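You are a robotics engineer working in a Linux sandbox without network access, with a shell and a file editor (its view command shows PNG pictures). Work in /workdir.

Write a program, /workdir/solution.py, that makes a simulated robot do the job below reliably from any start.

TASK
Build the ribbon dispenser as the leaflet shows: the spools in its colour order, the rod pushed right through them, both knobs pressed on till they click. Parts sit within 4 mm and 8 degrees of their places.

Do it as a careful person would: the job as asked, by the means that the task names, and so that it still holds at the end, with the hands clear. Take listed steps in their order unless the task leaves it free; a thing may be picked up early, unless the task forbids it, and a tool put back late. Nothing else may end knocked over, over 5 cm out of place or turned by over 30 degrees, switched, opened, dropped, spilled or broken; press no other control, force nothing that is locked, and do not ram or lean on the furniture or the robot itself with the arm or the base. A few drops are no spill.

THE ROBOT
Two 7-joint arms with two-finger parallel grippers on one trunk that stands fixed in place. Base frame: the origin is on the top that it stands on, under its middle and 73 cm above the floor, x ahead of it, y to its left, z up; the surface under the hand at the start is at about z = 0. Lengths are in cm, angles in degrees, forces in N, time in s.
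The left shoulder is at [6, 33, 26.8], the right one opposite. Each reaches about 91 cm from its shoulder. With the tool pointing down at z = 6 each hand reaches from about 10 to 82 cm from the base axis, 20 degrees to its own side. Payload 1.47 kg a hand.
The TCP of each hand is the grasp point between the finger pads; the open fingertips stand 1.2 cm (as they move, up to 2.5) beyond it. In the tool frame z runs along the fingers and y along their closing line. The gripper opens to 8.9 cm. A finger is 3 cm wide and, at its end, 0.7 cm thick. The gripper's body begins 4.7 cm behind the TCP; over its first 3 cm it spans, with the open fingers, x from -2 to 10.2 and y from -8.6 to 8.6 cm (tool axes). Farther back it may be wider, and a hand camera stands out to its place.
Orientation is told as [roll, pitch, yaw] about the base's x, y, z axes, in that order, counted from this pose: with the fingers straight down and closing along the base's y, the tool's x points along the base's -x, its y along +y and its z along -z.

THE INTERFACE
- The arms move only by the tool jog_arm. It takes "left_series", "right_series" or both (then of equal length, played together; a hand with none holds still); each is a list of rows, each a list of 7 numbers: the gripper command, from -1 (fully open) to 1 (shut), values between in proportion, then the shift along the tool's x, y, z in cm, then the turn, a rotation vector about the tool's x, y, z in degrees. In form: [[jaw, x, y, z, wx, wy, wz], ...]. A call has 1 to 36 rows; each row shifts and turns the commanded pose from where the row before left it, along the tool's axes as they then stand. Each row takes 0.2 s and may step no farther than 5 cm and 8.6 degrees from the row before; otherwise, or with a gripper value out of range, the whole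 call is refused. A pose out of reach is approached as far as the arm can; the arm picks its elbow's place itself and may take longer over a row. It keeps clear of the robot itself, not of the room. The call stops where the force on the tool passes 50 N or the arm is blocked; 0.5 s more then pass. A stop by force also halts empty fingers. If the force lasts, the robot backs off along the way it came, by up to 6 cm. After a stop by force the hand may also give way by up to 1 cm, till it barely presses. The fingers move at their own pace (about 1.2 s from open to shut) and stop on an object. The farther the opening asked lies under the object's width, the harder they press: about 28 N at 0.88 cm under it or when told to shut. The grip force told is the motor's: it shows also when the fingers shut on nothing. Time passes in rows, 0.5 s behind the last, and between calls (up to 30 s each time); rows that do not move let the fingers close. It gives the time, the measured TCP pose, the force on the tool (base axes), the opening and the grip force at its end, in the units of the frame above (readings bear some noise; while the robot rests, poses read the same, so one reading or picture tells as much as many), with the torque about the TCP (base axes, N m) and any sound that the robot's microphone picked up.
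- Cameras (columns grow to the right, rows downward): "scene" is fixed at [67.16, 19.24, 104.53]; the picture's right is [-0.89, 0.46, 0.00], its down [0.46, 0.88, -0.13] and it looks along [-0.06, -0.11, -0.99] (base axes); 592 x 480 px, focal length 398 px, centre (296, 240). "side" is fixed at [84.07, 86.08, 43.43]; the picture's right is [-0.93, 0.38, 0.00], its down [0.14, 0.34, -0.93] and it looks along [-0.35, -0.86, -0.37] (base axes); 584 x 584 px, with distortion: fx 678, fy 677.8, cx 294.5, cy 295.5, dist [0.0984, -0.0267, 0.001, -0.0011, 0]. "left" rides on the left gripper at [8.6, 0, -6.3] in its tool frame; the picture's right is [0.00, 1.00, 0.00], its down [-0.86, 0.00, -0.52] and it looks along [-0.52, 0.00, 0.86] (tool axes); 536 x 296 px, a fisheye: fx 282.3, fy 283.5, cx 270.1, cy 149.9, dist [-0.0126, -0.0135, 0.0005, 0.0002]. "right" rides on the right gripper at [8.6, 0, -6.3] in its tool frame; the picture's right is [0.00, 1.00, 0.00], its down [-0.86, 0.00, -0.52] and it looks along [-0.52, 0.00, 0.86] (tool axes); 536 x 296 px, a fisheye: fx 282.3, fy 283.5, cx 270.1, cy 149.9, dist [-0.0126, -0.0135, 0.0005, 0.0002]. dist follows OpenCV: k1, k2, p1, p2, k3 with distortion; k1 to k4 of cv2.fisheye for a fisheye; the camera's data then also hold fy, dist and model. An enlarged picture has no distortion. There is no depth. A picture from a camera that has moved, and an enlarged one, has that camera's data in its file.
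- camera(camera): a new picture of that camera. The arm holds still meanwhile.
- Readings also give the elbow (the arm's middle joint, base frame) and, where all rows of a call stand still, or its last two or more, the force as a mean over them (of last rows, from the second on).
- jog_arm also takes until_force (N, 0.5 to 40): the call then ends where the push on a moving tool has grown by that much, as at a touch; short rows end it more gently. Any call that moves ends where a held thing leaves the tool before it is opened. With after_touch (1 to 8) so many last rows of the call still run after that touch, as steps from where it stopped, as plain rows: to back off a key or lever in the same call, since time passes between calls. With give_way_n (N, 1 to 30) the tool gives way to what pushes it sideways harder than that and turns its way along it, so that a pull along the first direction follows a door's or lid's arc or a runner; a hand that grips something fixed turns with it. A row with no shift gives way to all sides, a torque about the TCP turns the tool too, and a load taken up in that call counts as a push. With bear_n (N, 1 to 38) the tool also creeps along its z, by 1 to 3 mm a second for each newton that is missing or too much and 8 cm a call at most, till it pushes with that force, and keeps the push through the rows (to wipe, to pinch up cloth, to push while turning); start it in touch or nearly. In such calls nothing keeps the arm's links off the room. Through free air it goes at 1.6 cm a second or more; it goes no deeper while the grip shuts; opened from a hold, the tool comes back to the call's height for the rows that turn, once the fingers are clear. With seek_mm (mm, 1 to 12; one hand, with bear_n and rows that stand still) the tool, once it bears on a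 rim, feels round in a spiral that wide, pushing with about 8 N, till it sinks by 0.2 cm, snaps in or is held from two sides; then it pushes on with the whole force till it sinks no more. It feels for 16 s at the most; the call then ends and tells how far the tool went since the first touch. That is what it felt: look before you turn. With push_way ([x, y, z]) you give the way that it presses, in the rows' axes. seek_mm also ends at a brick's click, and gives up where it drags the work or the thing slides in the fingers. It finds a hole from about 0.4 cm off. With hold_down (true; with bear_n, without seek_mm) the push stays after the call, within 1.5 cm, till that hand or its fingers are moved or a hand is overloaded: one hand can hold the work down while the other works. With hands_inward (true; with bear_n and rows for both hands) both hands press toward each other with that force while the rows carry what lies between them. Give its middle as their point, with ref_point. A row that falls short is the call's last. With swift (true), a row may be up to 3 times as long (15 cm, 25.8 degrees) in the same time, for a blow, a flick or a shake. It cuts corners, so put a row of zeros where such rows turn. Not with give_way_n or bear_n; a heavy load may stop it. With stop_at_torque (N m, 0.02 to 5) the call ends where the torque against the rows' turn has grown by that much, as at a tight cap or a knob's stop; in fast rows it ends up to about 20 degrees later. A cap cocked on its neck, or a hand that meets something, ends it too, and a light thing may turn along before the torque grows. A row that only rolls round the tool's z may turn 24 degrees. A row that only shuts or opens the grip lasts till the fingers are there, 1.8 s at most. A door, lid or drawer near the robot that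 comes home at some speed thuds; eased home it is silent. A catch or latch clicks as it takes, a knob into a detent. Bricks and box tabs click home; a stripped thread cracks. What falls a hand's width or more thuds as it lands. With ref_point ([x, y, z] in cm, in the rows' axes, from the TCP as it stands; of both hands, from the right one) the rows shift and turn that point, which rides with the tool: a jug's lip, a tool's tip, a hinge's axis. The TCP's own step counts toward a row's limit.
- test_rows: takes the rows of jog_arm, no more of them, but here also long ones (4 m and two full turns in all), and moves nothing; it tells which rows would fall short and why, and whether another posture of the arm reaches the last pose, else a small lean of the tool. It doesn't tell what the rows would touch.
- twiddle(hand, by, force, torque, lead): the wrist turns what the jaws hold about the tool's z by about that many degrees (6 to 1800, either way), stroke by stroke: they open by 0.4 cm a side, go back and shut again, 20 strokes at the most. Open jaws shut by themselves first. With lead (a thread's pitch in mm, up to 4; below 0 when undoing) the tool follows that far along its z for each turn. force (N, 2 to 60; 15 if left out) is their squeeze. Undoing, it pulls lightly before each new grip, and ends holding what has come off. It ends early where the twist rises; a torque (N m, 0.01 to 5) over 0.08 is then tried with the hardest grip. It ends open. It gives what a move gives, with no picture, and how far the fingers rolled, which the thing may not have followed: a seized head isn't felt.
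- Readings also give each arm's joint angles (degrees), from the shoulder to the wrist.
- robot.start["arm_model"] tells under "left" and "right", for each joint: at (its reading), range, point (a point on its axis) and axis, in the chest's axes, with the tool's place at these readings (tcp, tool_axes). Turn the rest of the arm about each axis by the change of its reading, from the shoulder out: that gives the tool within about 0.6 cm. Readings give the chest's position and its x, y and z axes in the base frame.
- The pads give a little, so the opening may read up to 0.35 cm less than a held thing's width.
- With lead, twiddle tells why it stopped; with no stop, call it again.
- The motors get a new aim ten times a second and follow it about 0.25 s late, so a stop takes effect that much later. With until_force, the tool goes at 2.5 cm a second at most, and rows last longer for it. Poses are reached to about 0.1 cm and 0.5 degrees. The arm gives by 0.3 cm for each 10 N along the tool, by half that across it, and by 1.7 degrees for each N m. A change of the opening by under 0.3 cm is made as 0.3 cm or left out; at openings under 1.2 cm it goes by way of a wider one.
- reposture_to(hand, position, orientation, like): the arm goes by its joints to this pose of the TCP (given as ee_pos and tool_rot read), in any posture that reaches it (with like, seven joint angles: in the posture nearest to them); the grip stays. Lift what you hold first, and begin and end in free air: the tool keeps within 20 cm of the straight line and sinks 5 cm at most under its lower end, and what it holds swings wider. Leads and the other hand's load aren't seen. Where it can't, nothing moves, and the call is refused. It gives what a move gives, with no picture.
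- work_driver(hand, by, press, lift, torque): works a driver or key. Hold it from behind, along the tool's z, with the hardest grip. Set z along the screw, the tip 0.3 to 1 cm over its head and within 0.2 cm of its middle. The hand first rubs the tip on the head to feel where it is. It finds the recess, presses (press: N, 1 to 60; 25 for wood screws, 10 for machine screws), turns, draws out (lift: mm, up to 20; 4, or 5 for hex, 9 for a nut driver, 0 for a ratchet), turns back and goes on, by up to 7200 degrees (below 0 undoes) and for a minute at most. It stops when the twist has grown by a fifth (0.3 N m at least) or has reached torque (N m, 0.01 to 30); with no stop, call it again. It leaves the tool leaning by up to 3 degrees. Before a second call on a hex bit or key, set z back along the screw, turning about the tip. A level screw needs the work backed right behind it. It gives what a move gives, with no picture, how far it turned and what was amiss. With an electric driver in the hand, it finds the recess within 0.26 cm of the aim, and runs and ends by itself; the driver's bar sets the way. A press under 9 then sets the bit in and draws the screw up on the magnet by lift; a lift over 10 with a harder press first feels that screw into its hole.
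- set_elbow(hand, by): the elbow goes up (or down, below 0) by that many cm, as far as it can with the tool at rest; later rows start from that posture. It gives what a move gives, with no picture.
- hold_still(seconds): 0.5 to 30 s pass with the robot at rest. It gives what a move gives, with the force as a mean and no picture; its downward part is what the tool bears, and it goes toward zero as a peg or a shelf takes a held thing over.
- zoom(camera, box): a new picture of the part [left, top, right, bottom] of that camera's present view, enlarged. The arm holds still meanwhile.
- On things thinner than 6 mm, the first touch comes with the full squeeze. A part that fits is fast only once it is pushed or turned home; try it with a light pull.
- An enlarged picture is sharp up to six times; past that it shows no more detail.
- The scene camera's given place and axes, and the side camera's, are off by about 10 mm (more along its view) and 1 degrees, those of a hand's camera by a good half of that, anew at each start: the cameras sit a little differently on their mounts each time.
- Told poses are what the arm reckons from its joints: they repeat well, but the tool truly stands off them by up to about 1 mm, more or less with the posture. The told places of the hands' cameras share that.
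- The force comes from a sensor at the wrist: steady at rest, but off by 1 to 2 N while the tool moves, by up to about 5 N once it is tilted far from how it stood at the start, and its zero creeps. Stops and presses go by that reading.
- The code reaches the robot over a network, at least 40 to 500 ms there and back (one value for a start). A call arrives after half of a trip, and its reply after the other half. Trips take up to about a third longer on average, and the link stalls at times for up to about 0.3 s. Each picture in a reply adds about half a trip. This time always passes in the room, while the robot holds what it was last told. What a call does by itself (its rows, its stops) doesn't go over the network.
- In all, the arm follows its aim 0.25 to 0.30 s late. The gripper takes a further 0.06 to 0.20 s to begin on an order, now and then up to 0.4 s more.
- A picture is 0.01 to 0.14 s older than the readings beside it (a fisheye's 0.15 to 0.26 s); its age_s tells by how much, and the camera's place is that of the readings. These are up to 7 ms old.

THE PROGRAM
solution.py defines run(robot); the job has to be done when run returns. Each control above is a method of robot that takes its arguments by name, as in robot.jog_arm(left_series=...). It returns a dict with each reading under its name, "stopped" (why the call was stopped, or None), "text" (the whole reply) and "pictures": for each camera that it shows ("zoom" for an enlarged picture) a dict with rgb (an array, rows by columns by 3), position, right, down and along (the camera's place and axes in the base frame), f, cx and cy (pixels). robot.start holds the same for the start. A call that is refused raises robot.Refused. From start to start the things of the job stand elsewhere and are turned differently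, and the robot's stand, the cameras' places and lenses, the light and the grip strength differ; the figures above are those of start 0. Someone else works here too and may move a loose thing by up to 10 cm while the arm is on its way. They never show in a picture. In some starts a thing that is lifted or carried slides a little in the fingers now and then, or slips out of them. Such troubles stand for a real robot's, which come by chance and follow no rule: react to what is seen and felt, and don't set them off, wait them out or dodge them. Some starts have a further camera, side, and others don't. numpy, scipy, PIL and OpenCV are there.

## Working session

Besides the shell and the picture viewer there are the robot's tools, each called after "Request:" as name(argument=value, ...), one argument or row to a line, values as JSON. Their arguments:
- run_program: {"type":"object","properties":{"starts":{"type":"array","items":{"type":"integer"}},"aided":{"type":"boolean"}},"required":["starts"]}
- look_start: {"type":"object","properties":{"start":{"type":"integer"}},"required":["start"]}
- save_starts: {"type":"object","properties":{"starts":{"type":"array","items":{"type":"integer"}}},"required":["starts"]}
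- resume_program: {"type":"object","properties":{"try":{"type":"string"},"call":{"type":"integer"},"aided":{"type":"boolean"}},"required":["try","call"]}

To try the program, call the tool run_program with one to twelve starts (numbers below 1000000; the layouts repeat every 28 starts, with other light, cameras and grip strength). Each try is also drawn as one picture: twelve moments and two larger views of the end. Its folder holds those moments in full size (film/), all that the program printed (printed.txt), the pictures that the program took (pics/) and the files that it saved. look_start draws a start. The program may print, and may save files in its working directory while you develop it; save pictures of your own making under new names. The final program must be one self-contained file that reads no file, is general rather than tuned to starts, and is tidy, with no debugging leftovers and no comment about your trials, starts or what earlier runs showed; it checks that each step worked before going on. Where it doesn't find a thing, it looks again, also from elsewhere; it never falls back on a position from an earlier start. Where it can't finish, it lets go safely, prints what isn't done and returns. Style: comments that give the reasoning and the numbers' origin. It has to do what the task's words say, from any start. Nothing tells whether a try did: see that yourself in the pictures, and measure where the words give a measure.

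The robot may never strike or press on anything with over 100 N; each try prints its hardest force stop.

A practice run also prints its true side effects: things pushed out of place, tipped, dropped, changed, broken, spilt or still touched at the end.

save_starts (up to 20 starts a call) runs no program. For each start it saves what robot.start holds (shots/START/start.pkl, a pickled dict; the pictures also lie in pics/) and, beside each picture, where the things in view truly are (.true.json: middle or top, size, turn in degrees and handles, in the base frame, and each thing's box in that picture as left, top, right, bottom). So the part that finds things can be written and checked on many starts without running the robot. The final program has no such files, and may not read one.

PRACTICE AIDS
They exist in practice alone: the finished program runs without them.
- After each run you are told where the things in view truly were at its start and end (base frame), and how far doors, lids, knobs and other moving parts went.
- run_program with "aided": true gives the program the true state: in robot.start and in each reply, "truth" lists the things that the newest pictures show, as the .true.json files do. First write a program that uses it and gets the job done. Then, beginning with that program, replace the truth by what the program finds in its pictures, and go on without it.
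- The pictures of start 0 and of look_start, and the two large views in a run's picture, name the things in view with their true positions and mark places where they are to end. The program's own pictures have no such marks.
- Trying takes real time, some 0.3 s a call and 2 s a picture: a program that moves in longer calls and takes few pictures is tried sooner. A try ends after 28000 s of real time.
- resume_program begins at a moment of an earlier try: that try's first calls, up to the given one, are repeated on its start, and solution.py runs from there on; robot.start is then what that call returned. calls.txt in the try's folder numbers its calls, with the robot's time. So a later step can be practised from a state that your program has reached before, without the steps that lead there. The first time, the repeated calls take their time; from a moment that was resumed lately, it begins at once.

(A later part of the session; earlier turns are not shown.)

```bash
cd /workdir && cat src/a_*.py src/b_*.py src/c_*.py
```

```text
import dataclasses
import functools
import itertools
import re

import cv2
import numpy as np
from scipy.optimize import least_squares, linear_sum_assignment
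from scipy.spatial.transform import Rotation

X, Y, Z = np.eye(3)


# --------------------------------------------------------------------------------------------------
# Poses: 4 x 4 matrices, lengths in cm, angles in degrees
# --------------------------------------------------------------------------------------------------

def pose(point=(0, 0, 0), axes=np.eye(3)):
    frame = np.eye(4)
    frame[:3, :3], frame[:3, 3] = axes, point
    return frame


def shift(x=0.0, y=0.0, z=0.0):
    return pose((x, y, z))


def turn(axis, degrees=1.0):
    return pose(axes=Rotation.from_rotvec(np.multiply(axis, degrees), degrees=True).as_matrix())


def inverse(frame):
    return pose(-frame[:3, :3].T @ frame[:3, 3], frame[:3, :3].T)


def apply(frame, points):
    return np.asarray(points, float) @ frame[:3, :3].T + frame[:3, 3]


def nudge(step):
    """The pose for three shifts and a rotation vector."""
    return pose(step[:3]) @ turn(step[3:])


def difference(a, b):
    """The six numbers that nudge a into b, in a's axes."""
    step = inverse(a) @ b
    return np.r_[step[:3, 3], Rotation.from_matrix(step[:3, :3]).as_rotvec(degrees=True)]


def apart(a, b):
    """Distance and angle between two poses."""
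    step = difference(a, b)
    return np.linalg.norm(step[:3]), np.linalg.norm(step[3:])


def unit(vectors):
    return vectors / (np.linalg.norm(vectors, axis=-1, keepdims=True) + 1e-12)


def angle_between(a, b):
    return np.degrees(np.arccos(np.clip(unit(a) @ unit(b), -1, 1)))


def swing(a, b):
    """The shortest turn from the direction a to b."""
    return turn(unit(np.cross(a, b) + 1e-9), angle_between(a, b))


def heading(vector):
    return np.degrees(np.arctan2(vector[1], vector[0]))


def grid(xs, ys, zs):
    return np.stack(np.meshgrid(xs, ys, zs, indexing="ij"), axis=-1).reshape(-1, 3).astype(float)


def spread(reach, step):
    """Steps from -reach to reach, with 0 among them."""
    return np.arange(-int(reach / step + 1e-6), int(reach / step + 1e-6) + 1) * step


def some_of(values, count):
    return values[np.linspace(0, len(values) - 1, min(len(values), count)).astype(int)]
# --------------------------------------------------------------------------------------------------
# Shapes: the edges that a camera can see of a thing, and the solids that hide edges or stand in the way
# --------------------------------------------------------------------------------------------------

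class Solid:
    """A box along its thing's axes or, with an axis (0, 1, 2), the cylinder that fills that box."""

    def __init__(self, low, high, axis=None):
        self.centre, self.half = np.add(low, high) / 2, np.abs(np.subtract(high, low)) / 2
        self.axis, self.across = axis, [i for i in range(3) if i != axis]

    def distance(self, points):
        offset = points - self.centre
        excess = np.abs(offset) - self.half
        if self.axis is not None:
            radial = np.linalg.norm(offset[:, self.across], axis=1) - self.half[self.across[0]]
            excess = np.c_[excess[:, self.axis], radial]
        return np.linalg.norm(np.maximum(excess, 0), axis=1) + np.minimum(excess.max(1), 0)

    def hides(self, points, eye):
        """Which rays from the points to the eye cross the solid, shrunk so that its own edges stay in sight."""
        start, ray, half = points - self.centre, eye - points + 1e-9, self.half - 0.02
        planes = np.stack([(-half - start) / ray, (half - start) / ray])
        enter, leave = np.maximum(planes.min(0).max(1), 0), np.minimum(planes.max(0).min(1), 1)
        if self.axis is not None:
            start, ray = start[:, self.across], ray[:, self.across]
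            a, b, c = (ray ** 2).sum(1), (start * ray).sum(1), (start ** 2).sum(1) - half[self.across[0]] ** 2
            root = np.sqrt(np.maximum(b * b - a * c, 0))
            enter, leave = np.maximum(enter, (-b - root) / a), np.minimum(leave, (-b + root) / a)
        return leave > enter

    def skin(self, spacing):
        """Points on the surface."""
        steps = [np.linspace(-1, 1, int(np.ceil(2 * half / spacing)) + 1) for half in self.half]
        points = grid(*steps)
        points = points[np.abs(points).max(1) > 0.999]
        if self.axis is not None:
            square = points[:, self.across]
            points[:, self.across] = unit(square) * np.abs(square).max(1, keepdims=True)
        return self.centre + points * self.half


class Shape:
    """Edges as points with tangents, round bodies whose outline depends on the eye, solids and colours."""

    def __init__(self, spacing=0.4, most=100):
        self.spacing, self.most = spacing, most  # of the points on an edge
        self.sharp, self.rounds, self.solids = [], [], []
        self.paint, self.painted = None, np.zeros((0, 3))

    def _stations(self, length):
        count = np.clip(round(length / self.spacing), 2, self.most)
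        return (np.arange(count)[:, None] + 0.5) / count

    def _line(self, start, end):
        span = np.subtract(end, start)
        points = start + self._stations(np.linalg.norm(span)) * span
        return points, np.tile(unit(span), (len(points), 1))

    def lines(self, *corners):
        self.sharp += [self._line(start, end) for start, end in zip(corners, corners[1:])]

    def rectangle(self, x0, x1, y0, y1, z):
        self.lines((x0, y0, z), (x1, y0, z), (x1, y1, z), (x0, y1, z), (x0, y0, z))

    def circle(self, centre, axis, radius, sweep=360):
        """A circle about Y or Z, or its part from +X on (about Y: over the top). Small ones are sampled densely."""
        other = np.abs(np.cross(axis, X))
        angle = self._stations(np.radians(sweep) * max(radius, 0.9)) * np.radians(sweep)
        self.sharp.append((centre + radius * (np.cos(angle) * X + np.sin(angle) * other),
                           np.cos(angle) * other - np.sin(angle) * X))

    def round(self, start, end, radius, end_radius=None):
        """The outline of a cylinder or a cone."""
        self.rounds.append((start, end, radius, radius if end_radius is None else end_radius))

    def solid(self, low, high, axis=None):
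        self.solids.append(Solid(low, high, axis))
        return self

    def block(self, low, high):
        """A solid with the outline of its top."""
        self.rectangle(low[0], high[0], low[1], high[1], high[2])
        return self.solid(low, high)

    def include(self, other, offset):
        self.sharp += [(points + offset, tangents) for points, tangents in other.sharp]
        self.rounds += [(start + offset, end + offset, *radii) for start, end, *radii in other.rounds]
        for solid in other.solids:
            self.solid(solid.centre - solid.half + offset, solid.centre + solid.half + offset, solid.axis)

    def edges(self, eye):
        found = list(self.sharp)
        for start, end, radius, end_radius in self.rounds:
            axis, length = unit(end - start), np.linalg.norm(end - start)
            along = (eye - start) @ axis
            out = eye - start - along * axis
            ratio = (radius + (end_radius - radius) * along / length) / np.linalg.norm(out)
            for side in (-1, 1) if abs(ratio) < 1 else ():
                normal = ratio * unit(out) + side * np.sqrt(1 - ratio ** 2) * np.cross(axis, unit(out))
                found.append(self._line(start + radius * normal, end + end_radius * normal))
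        return [np.vstack(column) for column in zip(*found)]

    def skin(self):
        return np.vstack([solid.skin(np.clip(np.median(solid.half) / 3.5, 0.4, 1.2)) for solid in self.solids])

    def bounds(self):
        return Solid(np.min([solid.centre - solid.half for solid in self.solids], axis=0),
                     np.max([solid.centre + solid.half for solid in self.solids], axis=0))


class Thing:
    """A shape at a pose."""

    def __init__(self, shape, frame):
        self.shape, self.frame = shape, frame

    @property
    def point(self):
        return self.frame[:3, 3]

    def distances(self, points):
        local = apply(inverse(self.frame), points)
        return np.min([solid.distance(local) for solid in self.shape.solids], axis=0)

    def distance(self, points, upto=2.0):
        """How near the nearest of the points comes, if nearer than upto."""
        bounds = self.shape.bounds
        near = points[(np.abs(apply(inverse(self.frame), points) - bounds.centre) < bounds.half + upto).all(1)]
        return min(upto, self.distances(near).min()) if len(near) else upto

    def hides(self, points, eye):
        back = inverse(self.frame)
        local, eye = apply(back, points), apply(back, eye)
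        hidden = self.shape.bounds.hides(local, eye)
        if hidden.any():
            hidden[hidden] = np.any([solid.hides(local[hidden], eye) for solid in self.shape.solids], axis=0)
        return hidden
# --------------------------------------------------------------------------------------------------
# The kit. Its sizes are measured on the parts; where anything stands is always found in pictures.
# --------------------------------------------------------------------------------------------------

BASE_HEIGHT = 2.2     # the base's top over the mat
MAT_HEIGHT = 1.1      # the mat's top over the table
POCKET_PITCH = 2.36
SLOT_Y = 12.8         # the end plates' slots, from the middle of the row
AXLE_Z = 1.5          # the spools' bores and the plates' holes over the top of the base, or of a rack
PIN_X, PIN_Y, PIN_TOP = 5.27, 10.5, 2.2
COLLAR = 0.3          # the bar rests on a collar round each pin
ROD_LENGTH = 27.8     # from the handle to the tip


def base_shape():
    """Origin on top, in the middle of the pockets; x towards the pins, y from red to black."""
    shape = Shape(0.4)
    shape.rectangle(-3.53, 6.47, -14.5, 14.5, 0)
    pockets = [((i - 4.5) * POCKET_PITCH, 0.97) for i in range(10)] + [(-SLOT_Y, 0.32), (SLOT_Y, 0.32)]
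    for (y, half), (chamfer, z) in itertools.product(pockets, ((0, -0.125), (0.122, 0))):
        shape.rectangle(-2.07 - chamfer, 2.07 + chamfer, y - half - chamfer, y + half + chamfer, z)
    shape.solid((-3.53, -14.5, -BASE_HEIGHT), (6.47, 14.5, -0.11))
    for side in (-1, 1):
        foot = np.array([PIN_X, side * PIN_Y, 0])
        shape.circle(foot + COLLAR * Z, Z, 0.7)
        shape.circle(foot + PIN_TOP * Z, Z, 0.25)
        shape.round(foot + COLLAR * Z, foot + (PIN_TOP - 0.35) * Z, 0.345)
        shape.solid(foot - (0.7, 0.7, 0), foot + (0.7, 0.7, COLLAR), 2)
        shape.solid(foot - (0.3, 0.3, 0), foot + (0.3, 0.3, PIN_TOP), 2)
        for x in (-4.5, 4.0):  # the cleats that hold the base's corners
            shape.solid((x, side * 12.3, -BASE_HEIGHT), (x + 3.4, side * 15.5, -1.2))
    shape.paint, shape.painted = "walnut", grid((-2.9, 3.3, 5.5), (-13.5, -7, 0, 7, 13.5), (0,))
    return shape


def spool_shape():
    """Origin in the middle, y along the bore."""
    shape = Shape(0.25)
    for side in (-1, 1):
        for y, radius in ((0.9, 2.495), (0.9, 2.09), (0.9, 1.195), (0.9, 0.78), (0.765, 2.495), (0.765, 2.31)):
            shape.circle(side * y * Y, Y, radius)
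        shape.solid((-2.5, side * 0.765, -2.5), (2.5, side * 0.9, 2.5), 1)
    shape.round(-0.765 * Y, 0.765 * Y, 2.31)
    shape.solid((-2.31, -0.8, -2.31), (2.31, 0.8, 2.31), 1)
    shape.painted = np.vstack([apply(turn(Y, spin), [(2.31, -0.35, 0), (2.31, 0, 0), (2.31, 0.35, 0),
                                                     (1.65, -0.9, 0), (1.65, 0.9, 0)]) for spin in range(0, 360, 15)])
    return shape


def plate_shape():
    """Origin in the hole, y through it, z from the tenon to the round top."""
    shape = Shape(0.2)
    for y in (-0.3, 0.3):
        shape.circle(y * Y, Y, 0.55)
        shape.circle(y * Y + 0.5 * Z, Y, 2.8, 180)
        shape.lines(*[(x, y, z) for x, z in ((2.8, 0.5), (2.8, -1.5), (2.0, -1.5), (2.0, -3.0),
                                             (-2.0, -3.0), (-2.0, -1.5), (-2.8, -1.5), (-2.8, 0.5))])
    shape.solid((-2.8, -0.3, -2.3), (2.8, 0.3, 3.3), 1)
    shape.solid((-2.8, -0.3, -1.5), (2.8, 0.3, 0.5))
    shape.solid((-2.0, -0.3, -3.0), (2.0, 0.3, 0))
    shape.paint, shape.painted = "beech", grid((-1.4, 1.4), (-0.3, 0.3), (-0.7, 0.8, 2.2))
    return shape


def rod_shape():
    """Origin where the shaft leaves the handle, y from the tip to the handle."""
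    shape = Shape(0.15, most=40)
    shape.circle(0.03 * Y, Y, 0.86)
    shape.circle(2.42 * Y, Y, 0.74)
    shape.round(0 * Y, 2.2 * Y, 0.89)
    shape.round(0 * Y, (0.6 - ROD_LENGTH) * Y, 0.37)
    shape.round((0.6 - ROD_LENGTH) * Y, -ROD_LENGTH * Y, 0.37, 0.13)
    shape.solid((-0.87, 0.03, -0.87), (0.87, 2.3, 0.87), 1)
    shape.solid((-0.36, 0.6 - ROD_LENGTH, -0.36), (0.36, 0, 0.36), 1)
    shape.paint, shape.painted = "red", np.vstack([apply(turn(Y, spin), grid((0.89,), (0.6, 1.2, 1.8), (0,)))
                                                   for spin in range(0, 360, 30)])
    return shape


def rod_tip_shape():
    """The rod's last 3 cm, origin at the tip. The shaft mirrors the room in stripes, so the cone counts more."""
    shape = Shape(0.03, most=20)
    shape.circle(0 * Y, Y, 0.13)
    shape.round(0 * Y, 0.6 * Y, 0.13, 0.37)
    shape.round(0.6 * Y, 3 * Y, 0.37)
    return shape.solid((-0.14, 0.03, -0.14), (0.14, 3, 0.14), 1)


def bar_shape():
    """Origin in the middle, y along the bar, z along its holes."""
    shape = Shape(0.15, most=30)
    for z in (-0.5, 0.5):
        shape.rectangle(-0.795, 0.795, -11.98, 11.98, z)
        for side in (-1, 1):
            shape.circle(side * PIN_Y * Y + z * Z, Z, 0.4)
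    shape.solid((-0.8, -11.98, -0.5), (0.8, 11.98, 0.5))
    shape.paint, shape.painted = "beech", np.vstack([grid((0,), range(-9, 10, 3), (-0.5, 0.5)),
                                                     grid((-0.8, 0.8), range(-9, 10, 6), (0,))])
    return shape


def knob_shape():
    """Origin in the mouth of its bore, z towards its dome."""
    shape = Shape(0.1)
    for z, radius in ((0, 0.38), (0, 0.9), (1.4, 0.9)):
        shape.circle(z * Z, Z, radius)
    shape.round(0 * Z, 1.4 * Z, 0.9)
    shape.round(1.4 * Z, 1.66 * Z, 0.9, 0.35)
    shape.solid((-0.9, -0.9, 0), (0.9, 0.9, 1.4), 2)
    shape.solid((-0.45, -0.45, 1.3), (0.45, 0.45, 1.65), 2)
    shape.paint, shape.painted = "red", np.vstack([apply(turn(Z, spin), [(0.9, 0, 0.7), (0.4, 0, 1.65)])
                                                   for spin in range(0, 360, 45)])
    return shape


BASE, SPOOL, PLATE, ROD, ROD_TIP, BAR, KNOB = (make() for make in (
    base_shape, spool_shape, plate_shape, rod_shape, rod_tip_shape, bar_shape, knob_shape))

# In the base's axes, as its cleats are fixed to the mat.
MAT = Shape().block((-8.0, -38.7, -BASE_HEIGHT - MAT_HEIGHT), (22.5, 38.7, -BASE_HEIGHT))
TABLE = Shape().block((-200, -200, -20), (200, 200, -BASE_HEIGHT - MAT_HEIGHT))


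class Holder:
    """Blocks of beech on the mat that hold parts ready in their slots. It is looked for as a whole, with the parts."""

    def __init__(self, blocks, part, slots, bare):
        self.shape, self.filled, self.slots = Shape(0.15), Shape(), slots
        for low, high in blocks:
            self.shape.block(low, high)
        for shape, offset in [(self.shape, 0 * Z), *[(part, slot) for slot in slots]]:
            self.filled.include(shape, offset)
        self.filled.paint, self.filled.painted = "beech", bare


RACK = Holder([((-2.9, -10.5, 0), (2.9, 10.5, 1.4))], SPOOL, grid([0], spread(8.4, 4.2), [1.4 + AXLE_Z]),
              grid((-2.4, 2.4), (-10.1, -6.3, -2.1, 2.1, 6.3, 10.1), [1.4]))
PLATE_STAND = Holder([((-2.95, -6, 0), (2.95, 6, 2))], PLATE, grid([0], (-3, 3), [2 + AXLE_Z]),
                     grid((-2.2, 2.2), (-5.3, -1.5, 1.5, 5.3), [2]))
ROD_RESTS = Holder([((x, y - 0.6, 0), (x + 0.85, y + 0.6, 2.3)) for x in (-1.3, 0.45) for y in (-7.85, 7.85)], ROD,
                   grid([0], [13.9], [2]), grid((-0.9, 0.9), (-7.85, 7.85), [2.3]))


def leaflet_shape():
    """An A3 board, origin in its middle, x out of its face, z to its title: its outline and its three dark drawings."""
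    shape = Shape(0.5)
    for outline in (((-21, -14.85), (21, -14.85), (21, 14.85), (-21, 14.85), (-21, -14.85)),
                    ((1.0, -7.3), (18.7, -7.3), (18.7, -13.4), (1.0, -13.4), (1.0, -7.3)),
                    ((-20.2, 6.7), (-11.7, 4.9), (-10.7, 7.1), (-19.2, 8.75), (-20.2, 6.7)),
                    ((-16.7, -7.9), (-18.2, -10.9), (-4.1, -13.9), (-2.9, -11.3))):
        shape.lines(*[(0, y, z) for y, z in outline])
    return shape.solid((-0.5, -21, -14.85), (0, 21, 14.85))


LEAFLET = leaflet_shape()
LEAFLET_INK = np.array([(0, y, z) for y, z in (
    (2.5, -9), (6, -12), (10, -9), (14, -12), (17.5, -9), (-16, -9.5), (-12, -10.5), (-8, -11), (-5, -12),
    (-18, 7.3), (-13, 6.3), (5, 7.5), (15.5, 7.5), (-5, 7.5))])
LEAFLET_PAPER = np.array([(0, y, z) for y, z in (
    (-19, -13.3), (-14.5, -13.6), (-0.8, -12.5), (-0.8, -8.5), (-6, -6.8), (-19.5, -6.5), (12, -5), (18, -5.5),
    (-15, 10.5), (-18, 4.2), (-8.7, 8.5), (1, 9.3), (12, 9.3), (-14, 2), (-5, 2), (4, 2), (14, 2), (20, -13.5))])
LEAFLET_SPOOLS = [(0, 3.4 + 1.44 * place, -9.55) for place in range(10)]  # in its drawing from above
# The board leans back by 30 degrees on a flat foot, with a rib between the two.
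LEAFLET_FOOT = Shape().block((-20, -21, -0.3), (0, 21, 0.2)).solid((-18, -0.5, 0), (-7, 0.5, 12))
LEAFLET_TO_FOOT = shift(z=-14.85) @ turn(Y, 30)
```

```bash
cd /workdir && cat src/d_*.py
```

```text
# --------------------------------------------------------------------------------------------------
# Vision: shapes are matched to the edges in pictures
# --------------------------------------------------------------------------------------------------

# Brightness and two hue axes, from logarithms of R, G and B: so shade and exposure change only the first.
OPPONENT = np.array([[1, 1, 1], [3, -3, 0], [1.5, 1.5, -3]], np.float32) / 3

# Brightness and hue (red - green, yellow - blue) of the ribbons against the grey mat, as means over many kinds of light.
RIBBONS = {"red": (-0.1, 1.06, 0.29), "orange": (0.1, 0.52, 0.79), "yellow": (0.2, 0.12, 1.11),
           "green": (-0.1, -0.56, 0.09), "teal": (0.0, -0.96, -0.54), "blue": (0.0, -0.35, -0.81),
           "purple": (0.0, 0.38, -0.52), "pink": (0.5, 0.41, -0.06), "white": (0.7, -0.03, -0.06),
           "black": (-0.5, -0.02, -0.1)}
# Hues, and how far light and gloss may carry them.
PAINTS = {**{name: (colour[1:], 0.45) for name, colour in RIBBONS.items()},
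          "walnut": ((0.22, 0.22), 0.24), "beech": ((0.26, 0.5), 0.37), "red": ((0.95, 0.3), 0.55)}


def name_ribbons(colours, names):
    """Pairs colours and names so that they agree best overall, as {index: name}; shade makes brightness count less."""
    misfit = np.linalg.norm((np.reshape(colours, (-1, 1, 3)) - [RIBBONS[name] for name in names]) * (0.3, 1, 1), axis=2)
    return {i: names[j] for i, j in zip(*linear_sum_assignment(misfit ** 2)) if misfit[i, j] < 0.5}


def told_camera(picture):
    axes = np.stack([picture["right"], picture["down"], picture["along"]], axis=1)
    return pose(picture["position"], Rotation.from_matrix(axes).as_matrix())


def lens_pixels(picture, local):
    """Where points in the camera's axes fall in its picture, through its lens."""
    lens = np.array([[picture["f"], 0, picture["cx"]], [0, picture.get("fy", picture["f"]), picture["cy"]], [0, 0, 1]])
    project = cv2.fisheye.projectPoints if picture.get("model") == "fisheye" else cv2.projectPoints
    distortion = np.array(picture.get("dist", np.zeros(5)), float)
    return project(np.array(local, float).reshape(-1, 1, 3), np.zeros(3), np.zeros(3), lens, distortion)[0][:, 0]


def sample(image, pixels):
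    """The image's values at a 2-D array of pixels; zero outside."""
    pixels = pixels.astype(np.float32)
    return np.concatenate([cv2.remap(image, pixels[row:row + 30000], None, cv2.INTER_LINEAR)
                           for row in range(0, len(pixels), 30000)])  # remap takes under 32767 rows


class View:
    """A picture freed of distortion, with its camera's pose and the fingers that stand in it."""

    def __init__(self, picture, camera, tool=None, fingers=(), grey=(0, 0)):
        self.camera, self.tool, self.fingers, self.grey = camera, tool, list(fingers), grey
        self.focal, self.centre = picture["f"], np.array([picture["cx"], picture["cy"]]) - 0.5
        image = np.log(picture["rgb"].astype(np.float32) + 12) @ OPPONENT.T  # 12 keeps the grain of dark parts down
        self.valid = np.ones(image.shape[:2], np.float32)
        if picture.get("model"):
            rows, columns = (int(1.35 * size) for size in image.shape[:2])  # room for the unbent corners
            self.centre = np.array([columns, rows]) / 2
            rays = grid(np.arange(columns) - self.centre[0], np.arange(rows) - self.centre[1], [self.focal])
            source = lens_pixels(picture, rays).reshape(columns, rows, 2).transpose(1, 0, 2) - 0.5
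            image, self.valid = sample(image, source), sample(self.valid, source)
        self.valid = cv2.erode(self.valid, np.ones((9, 9)), borderType=cv2.BORDER_CONSTANT, borderValue=0)
        self.image = cv2.GaussianBlur(image, (0, 0), 0.8)
        self.heeded, self._fields = self.valid, {}

    @property
    def eye(self):
        return self.camera[:3, 3]

    def project(self, points):
        local = (points - self.eye) @ self.camera[:3, :3]
        return self.centre + self.focal * local[..., :2] / np.maximum(local[..., 2:], 0.1)

    def scale(self, points):
        """Pixels to the cm at these points."""
        return self.focal / max(np.median((np.atleast_2d(points) - self.eye) @ self.camera[:3, 2]), 3)

    def shows(self, points, screens=()):
        seen = sample(self.valid, self.project(points)[None])[0] > 0.99
        for screen in [*screens, *self.fingers]:
            if seen.any():
                seen[seen] = ~screen.hides(points[seen], self.eye)
        return seen

    def edges(self, thing, screens=None):
        """Edge points that face the eye, and their normals in the picture; with screens, only those in sight."""
        points, tangents = thing.shape.edges(apply(inverse(thing.frame), self.eye))
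        points, tangents = apply(thing.frame, points), tangents @ thing.frame[:3, :3].T
        seen = ~thing.hides(points, self.eye) if screens is None else self.shows(points, [thing, *screens])
        points, tangents = points[seen], tangents[seen]
        return points, unit(self.project(points + 0.01 * tangents) - self.project(points))[:, ::-1] * (1, -1)

    def discount(self, things):
        """From now on, the edges that these known things account for speak for nothing else."""
        self.heeded, self._fields = self.valid.copy(), {}
        for thing in things:
            for point, normal in zip(*self.edges(thing, things)):
                pixel, scale = self.project(point), self.scale(point)
                ends = np.round([pixel + side * scale * normal[::-1] * (1, -1) for side in (-0.4, 0.4)]).astype(int)
                cv2.line(self.heeded, *ends.tolist(), 0, int(0.35 * scale + 1))

    def field(self, blur):
        """Each pixel's edge direction as a doubled angle, near length 1 on any clear edge, smeared by blur pixels."""
        blur = round(2 ** (round(2 * np.log2(max(blur, 0.5))) / 2), 2)
        if blur not in self._fields:
            smooth = max(0.3, 0.4 * blur)
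            image = cv2.GaussianBlur(self.image, (0, 0), smooth)
            dx, dy = (cv2.Sobel(image, cv2.CV_32F, *order, scale=1 / 8) for order in ((1, 0), (0, 1)))
            xx, yy, xy = (dx * dx).sum(2), (dy * dy).sum(2), (dx * dy).sum(2)
            faint = 0.04 / np.hypot(1.6, smooth)  # the slope of a step of a tenth in brightness
            field = np.dstack([xx - yy, 2 * xy]) * (self.heeded / (xx + yy + np.float32(faint ** 2)))[..., None]
            self._fields[blur] = cv2.GaussianBlur(field, (0, 0), 0.7 * blur)
        return self._fields[blur]

    def agreement(self, pixels, normals, blur):
        """For each row of pixels: 1 where all lie on edges with these normals, about 0 on a blank or in clutter."""
        doubled = np.c_[normals[:, 0] ** 2 - normals[:, 1] ** 2, 2 * normals[:, 0] * normals[:, 1]]
        return sample(self.field(blur), pixels).reshape(len(pixels), -1) @ doubled.ravel() / len(normals)

    def nearest_edges(self, pixels, normals, reach):
        """The edge nearest to each pixel along its normal, to a fraction of a pixel, and its weight."""
        steps = spread(np.ceil(reach) + 1.5, 0.5)
        line = pixels[:, None] + steps[:, None] * normals[:, None]
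        sideways = normals[:, None, ::-1] * (1, -1)
        profile = np.mean([sample(self.image, line + offset * sideways) for offset in (-2, -0.7, 0.7, 2)], axis=0)
        slope, steps = np.linalg.norm(profile[:, 2:] - profile[:, :-2], axis=2), steps[2:-2]
        before, here, after = slope[:, :-2], slope[:, 1:-1], slope[:, 2:]
        peak = (here >= before) & (here > after) & (here > 0.015) & (sample(self.valid, line[:, 2:-2]) > 0.99)
        best = np.argmax(peak * np.minimum(here, 0.1) * np.exp(-2 * (steps / reach) ** 2), axis=1)
        before, here, after, peak = (values[np.arange(len(best)), best] for values in (before, here, after, peak))
        offset = peak * (steps[best] + 0.25 * (before - after) / np.minimum(before - 2 * here + after, -1e-9))
        return pixels + offset[:, None] * normals, peak * np.minimum(here / 0.07, 1)

    def colour(self, points, screens=()):
        """The median brightness and hue at those of the points that are in sight."""
        points = points[self.shows(points, screens)]
        if not len(points):
            return None
        return np.median(sample(self.image, self.project(points)[None])[0], axis=0) - (0, *self.grey)

    def painted(self, pixels, paint):
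        """For each row of pixels, the share that has the paint's hue."""
        hue, slack = PAINTS[paint]
        return (np.linalg.norm(sample(self.image, pixels)[..., 1:] - self.grey - hue, axis=2) < slack).mean(1)


def scan(shape, frames, offsets, views, blur, screens=None, paint=None, peaks=1):
    """Tries each pose at each offset; gives each pose's best as (score, pose), the best first. blur is in cm.

    With a paint, only places that have it in the first view count. Without screens, nothing counts as out of sight.
    """
    found, first = [], views[0]
    for frame in frames:
        thing, tried = Thing(shape, frame), offsets
        if paint:
            spots = apply(frame, shape.painted)
            spots = spots[~thing.hides(spots, first.eye) if screens is None else first.shows(spots, [thing, *screens])]
            if len(spots) > 2:
                tried = offsets[first.painted(first.project(some_of(spots, 9) + offsets[:, None]), paint) > 0.55]
        if not len(tried):
            continue
        scores = np.zeros(len(tried))
        for view in views:
            points, normals = (some_of(values, 40 + len(values) // 6) for values in view.edges(thing, screens))
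            if len(points) >= 20:
                pixels = view.project(points + tried[:, None])
                scores += view.agreement(pixels, normals, blur * view.scale(points)) / len(views)
        for _ in range(peaks):
            best = tried[scores.argmax()]
            found.append((scores.max(), shift(*best) @ frame))
            scores[np.linalg.norm(tried - best, axis=1) < 1.5] = -1
    return sorted((entry for entry in found if entry[0] > 0), key=lambda entry: -entry[0])


class Fit(Thing):
    """A shape drawn on to the edges in some views, from a guess up to reach cm off.

    slack tells how far the guess may be off along and about the axes of pivot (the guess's own if none): it holds
    what the pictures don't tell. quality is the share of the edges in sight that the pictures bear out.
    """

    def __init__(self, shape, guess, views, slack, screens=(), reach=0.25, pivot=None):
        super().__init__(shape, guess)
        self.quality, self.count, self.matches = 0.0, 0, []
        pivot = guess if pivot is None else pivot
        step, stiffness = np.zeros(6), np.diag(1 / np.square(slack))
        for distance in np.r_[np.geomspace(reach, 0.05, 6), 0.05]:
            self.matches = [match for view in views if (match := self._match(view, screens, distance))]
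            if not self.matches:
                return
            here = pivot @ nudge(step)
            slopes, misses, weights, reaches = (np.concatenate(column) for column in zip(
                *[self._linearise(match, here) for match in self.matches]))
            change = np.zeros(6)
            for share in (0.6, 0.4, 0.3, 0.3):  # of the reach: farther misses are other edges, and fade out
                trust = weights / (1 + ((misses + slopes @ change) / (share * reaches)) ** 2) ** 2 / reaches ** 2
                change = -np.linalg.solve(slopes.T @ (slopes * trust[:, None]) + stiffness,
                                          slopes.T @ (trust * misses) + stiffness @ step)
            step = difference(pivot, here @ nudge(change))
            self.frame = pivot @ nudge(step) @ inverse(pivot) @ guess
        self._grade(views, screens)

    def _match(self, view, screens, distance):
        points, normals = view.edges(self, screens)
        if len(points) < 12:
            return None
        reach = max(2.0, distance * view.scale(points))
        pixels, weights = view.nearest_edges(view.project(points), normals, reach)
        return view, apply(inverse(self.frame), points), pixels, normals, weights, reach

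    def _linearise(self, match, pivot):
        view, local, pixels, normals, weights, reach = match
        points = apply(self.frame, local)
        misses = [((view.project(apply(pivot @ nudge(step) @ inverse(pivot), points)) - pixels) * normals).sum(1)
                  for step in np.vstack([np.zeros(6), 1e-4 * np.eye(6)])]
        return (np.array(misses[1:]) - misses[0]).T / 1e-4, misses[0], weights, np.full(len(weights), reach)

    def _grade(self, views, screens):
        total, self.count = 0.0, 0
        for view in views:
            points, normals = view.edges(self, screens)
            if len(points):
                total += len(points) * view.agreement(view.project(points)[None], normals, 0.02 * view.scale(points))[0]
                self.count += len(points)
        self.quality = total / max(self.count, 40)  # a few points alone prove nothing


def best_fit(shape, frames, offsets, views, slack, screens=(), blur=0.12, tries=3, pivot=None, paint=None):
    """Scans round the poses and fits the most likely ones; of quality 0 where there is none."""
    fits = [Fit(shape, frame, views, slack, screens, 2 * blur, pivot)
            for _, frame in scan(shape, frames, offsets, views, blur, screens, paint)[:tries]]
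    return max(fits, key=lambda fit: fit.quality, default=Fit(shape, frames[0], [], slack))


def find_base(view):
    """The base in a fixed camera's view: a reddish oblong on the grey mat whose edges fit. None if it isn't seen."""
    xs, ys, height = np.arange(10, 100), np.arange(-70, 71), MAT_HEIGHT + BASE_HEIGHT
    redness = sample(view.image[..., 1], view.project(grid(xs, ys, [height])).reshape(len(xs), len(ys), 2))
    redness = np.minimum(redness, 0.4)  # so that a bright red spool counts for no more than the wood
    patch, likely = grid(spread(19, 1), spread(19, 1), [0]), []
    for yaw in range(0, 180, 5):
        x, y, _ = np.abs(apply(turn(Z, -yaw), patch)).T
        inside, around = (x < 4.5) & (y < 14), (x < 9) & (y < 18) & ((x > 6) | (y > 15.5))
        kernel = (inside / inside.sum() - around / around.sum()).reshape(39, 39).astype(np.float32)
        likely.append(cv2.filter2D(redness, -1, kernel))
    likely, fits = np.array(likely), []
    for _ in range(5):
        yaw, row, column = np.unravel_index(likely.argmax(), likely.shape)
        likely[:, max(row - 5, 0):row + 6, max(column - 5, 0):column + 6] = 0
        middle = shift(xs[row], ys[column], height) @ turn(Z, 5 * yaw)
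        view.grey = mat_hue(view, middle @ shift(-1.47))
        frames = [middle @ turn(Z, side + spin) @ shift(-1.47) for side in (0, 180) for spin in spread(6, 2)]
        offsets = grid(spread(2.4, 0.3), spread(6, 0.3), [0]) @ middle[:3, :3].T
        fits.append(best_fit(BASE, frames, offsets, [view], (1, 1, 1, 0.1, 0.1, 3), blur=0.25, paint=BASE.paint))
    return max((fit for fit in fits if fit.quality > 0.25), key=lambda fit: fit.quality, default=None)


def mat_hue(view, base):
    """The hue that the mat round the base has in this view: the light's and the camera's colour cast."""
    colour = view.colour(apply(base, grid((-5.5, 8, 9, 10), range(-10, 11), [-BASE_HEIGHT])), [Thing(BASE, base)])
    return view.grey if colour is None else colour[1:] + view.grey


def find_leaflet(view):
    """The leaflet's board, standing or fallen on its back: first by its dark drawings on paper, then by its edges."""
    brightness = cv2.GaussianBlur(view.image[..., 0], (0, 0), 0.6 * view.scale(np.array([30, 0, 10])))
    spots = np.vstack([LEAFLET_INK, LEAFLET_PAPER])
    pattern = np.r_[-np.ones(len(LEAFLET_INK)), np.ones(len(LEAFLET_PAPER))]
    places, likely = grid(np.arange(10, 75, 1.5), np.arange(-65, 66, 1.5), [0]), []
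    for lie, yaw in itertools.product((shift(z=13.2) @ turn(Y, -30), shift(z=11) @ turn(Y, -134)), range(-90, 91, 5)):
        frame = turn(Z, yaw) @ lie
        pixels = view.project(apply(frame, spots) + places[:, None])
        values, seen = sample(brightness, pixels), sample(view.valid, pixels) > 0.99
        values = seen * (values - (seen * values).sum(1, keepdims=True) / (seen.sum(1, keepdims=True) + 1e-9))
        scores = values @ pattern / np.sqrt((values ** 2).sum(1) + 0.5)
        likely.append((scores.max(), shift(*places[scores.argmax()]) @ frame))
    fits = []
    for _, frame in sorted(likely, key=lambda entry: -entry[0])[:4]:
        frames = [pose(frame[:3, 3]) @ turn(Z, spin) @ pose(axes=frame[:3, :3]) for spin in spread(4, 2)]
        fits.append(best_fit(LEAFLET, frames, grid(spread(2, 0.4), spread(2, 0.4), spread(1.5, 1.5)), [view],
                             (1, 1, 0.3, 0.7, 0.7, 3), blur=0.35, pivot=pose(frame[:3, 3]), tries=2))
    return max((fit for fit in fits if fit.quality > 0.35), key=lambda fit: fit.quality, default=None)


def mosaic(whole, zooms, factor):
    """A camera's picture, larger by the factor, with the enlarged ones set into it."""
    def lens(picture):
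        return np.array([[picture["f"], 0, picture["cx"] - 0.5], [0, picture["f"], picture["cy"] - 0.5], [0, 0, 1]])

    large = {name: factor * whole[name] for name in ("f", "cx", "cy")}
    large["rgb"] = cv2.resize(whole["rgb"], None, fx=factor, fy=factor)
    for zoom in zooms:
        cv2.warpAffine(zoom["rgb"], (lens(large) @ np.linalg.inv(lens(zoom)))[:2], large["rgb"].shape[1::-1],
                       large["rgb"], borderMode=cv2.BORDER_TRANSPARENT)
    return large
```

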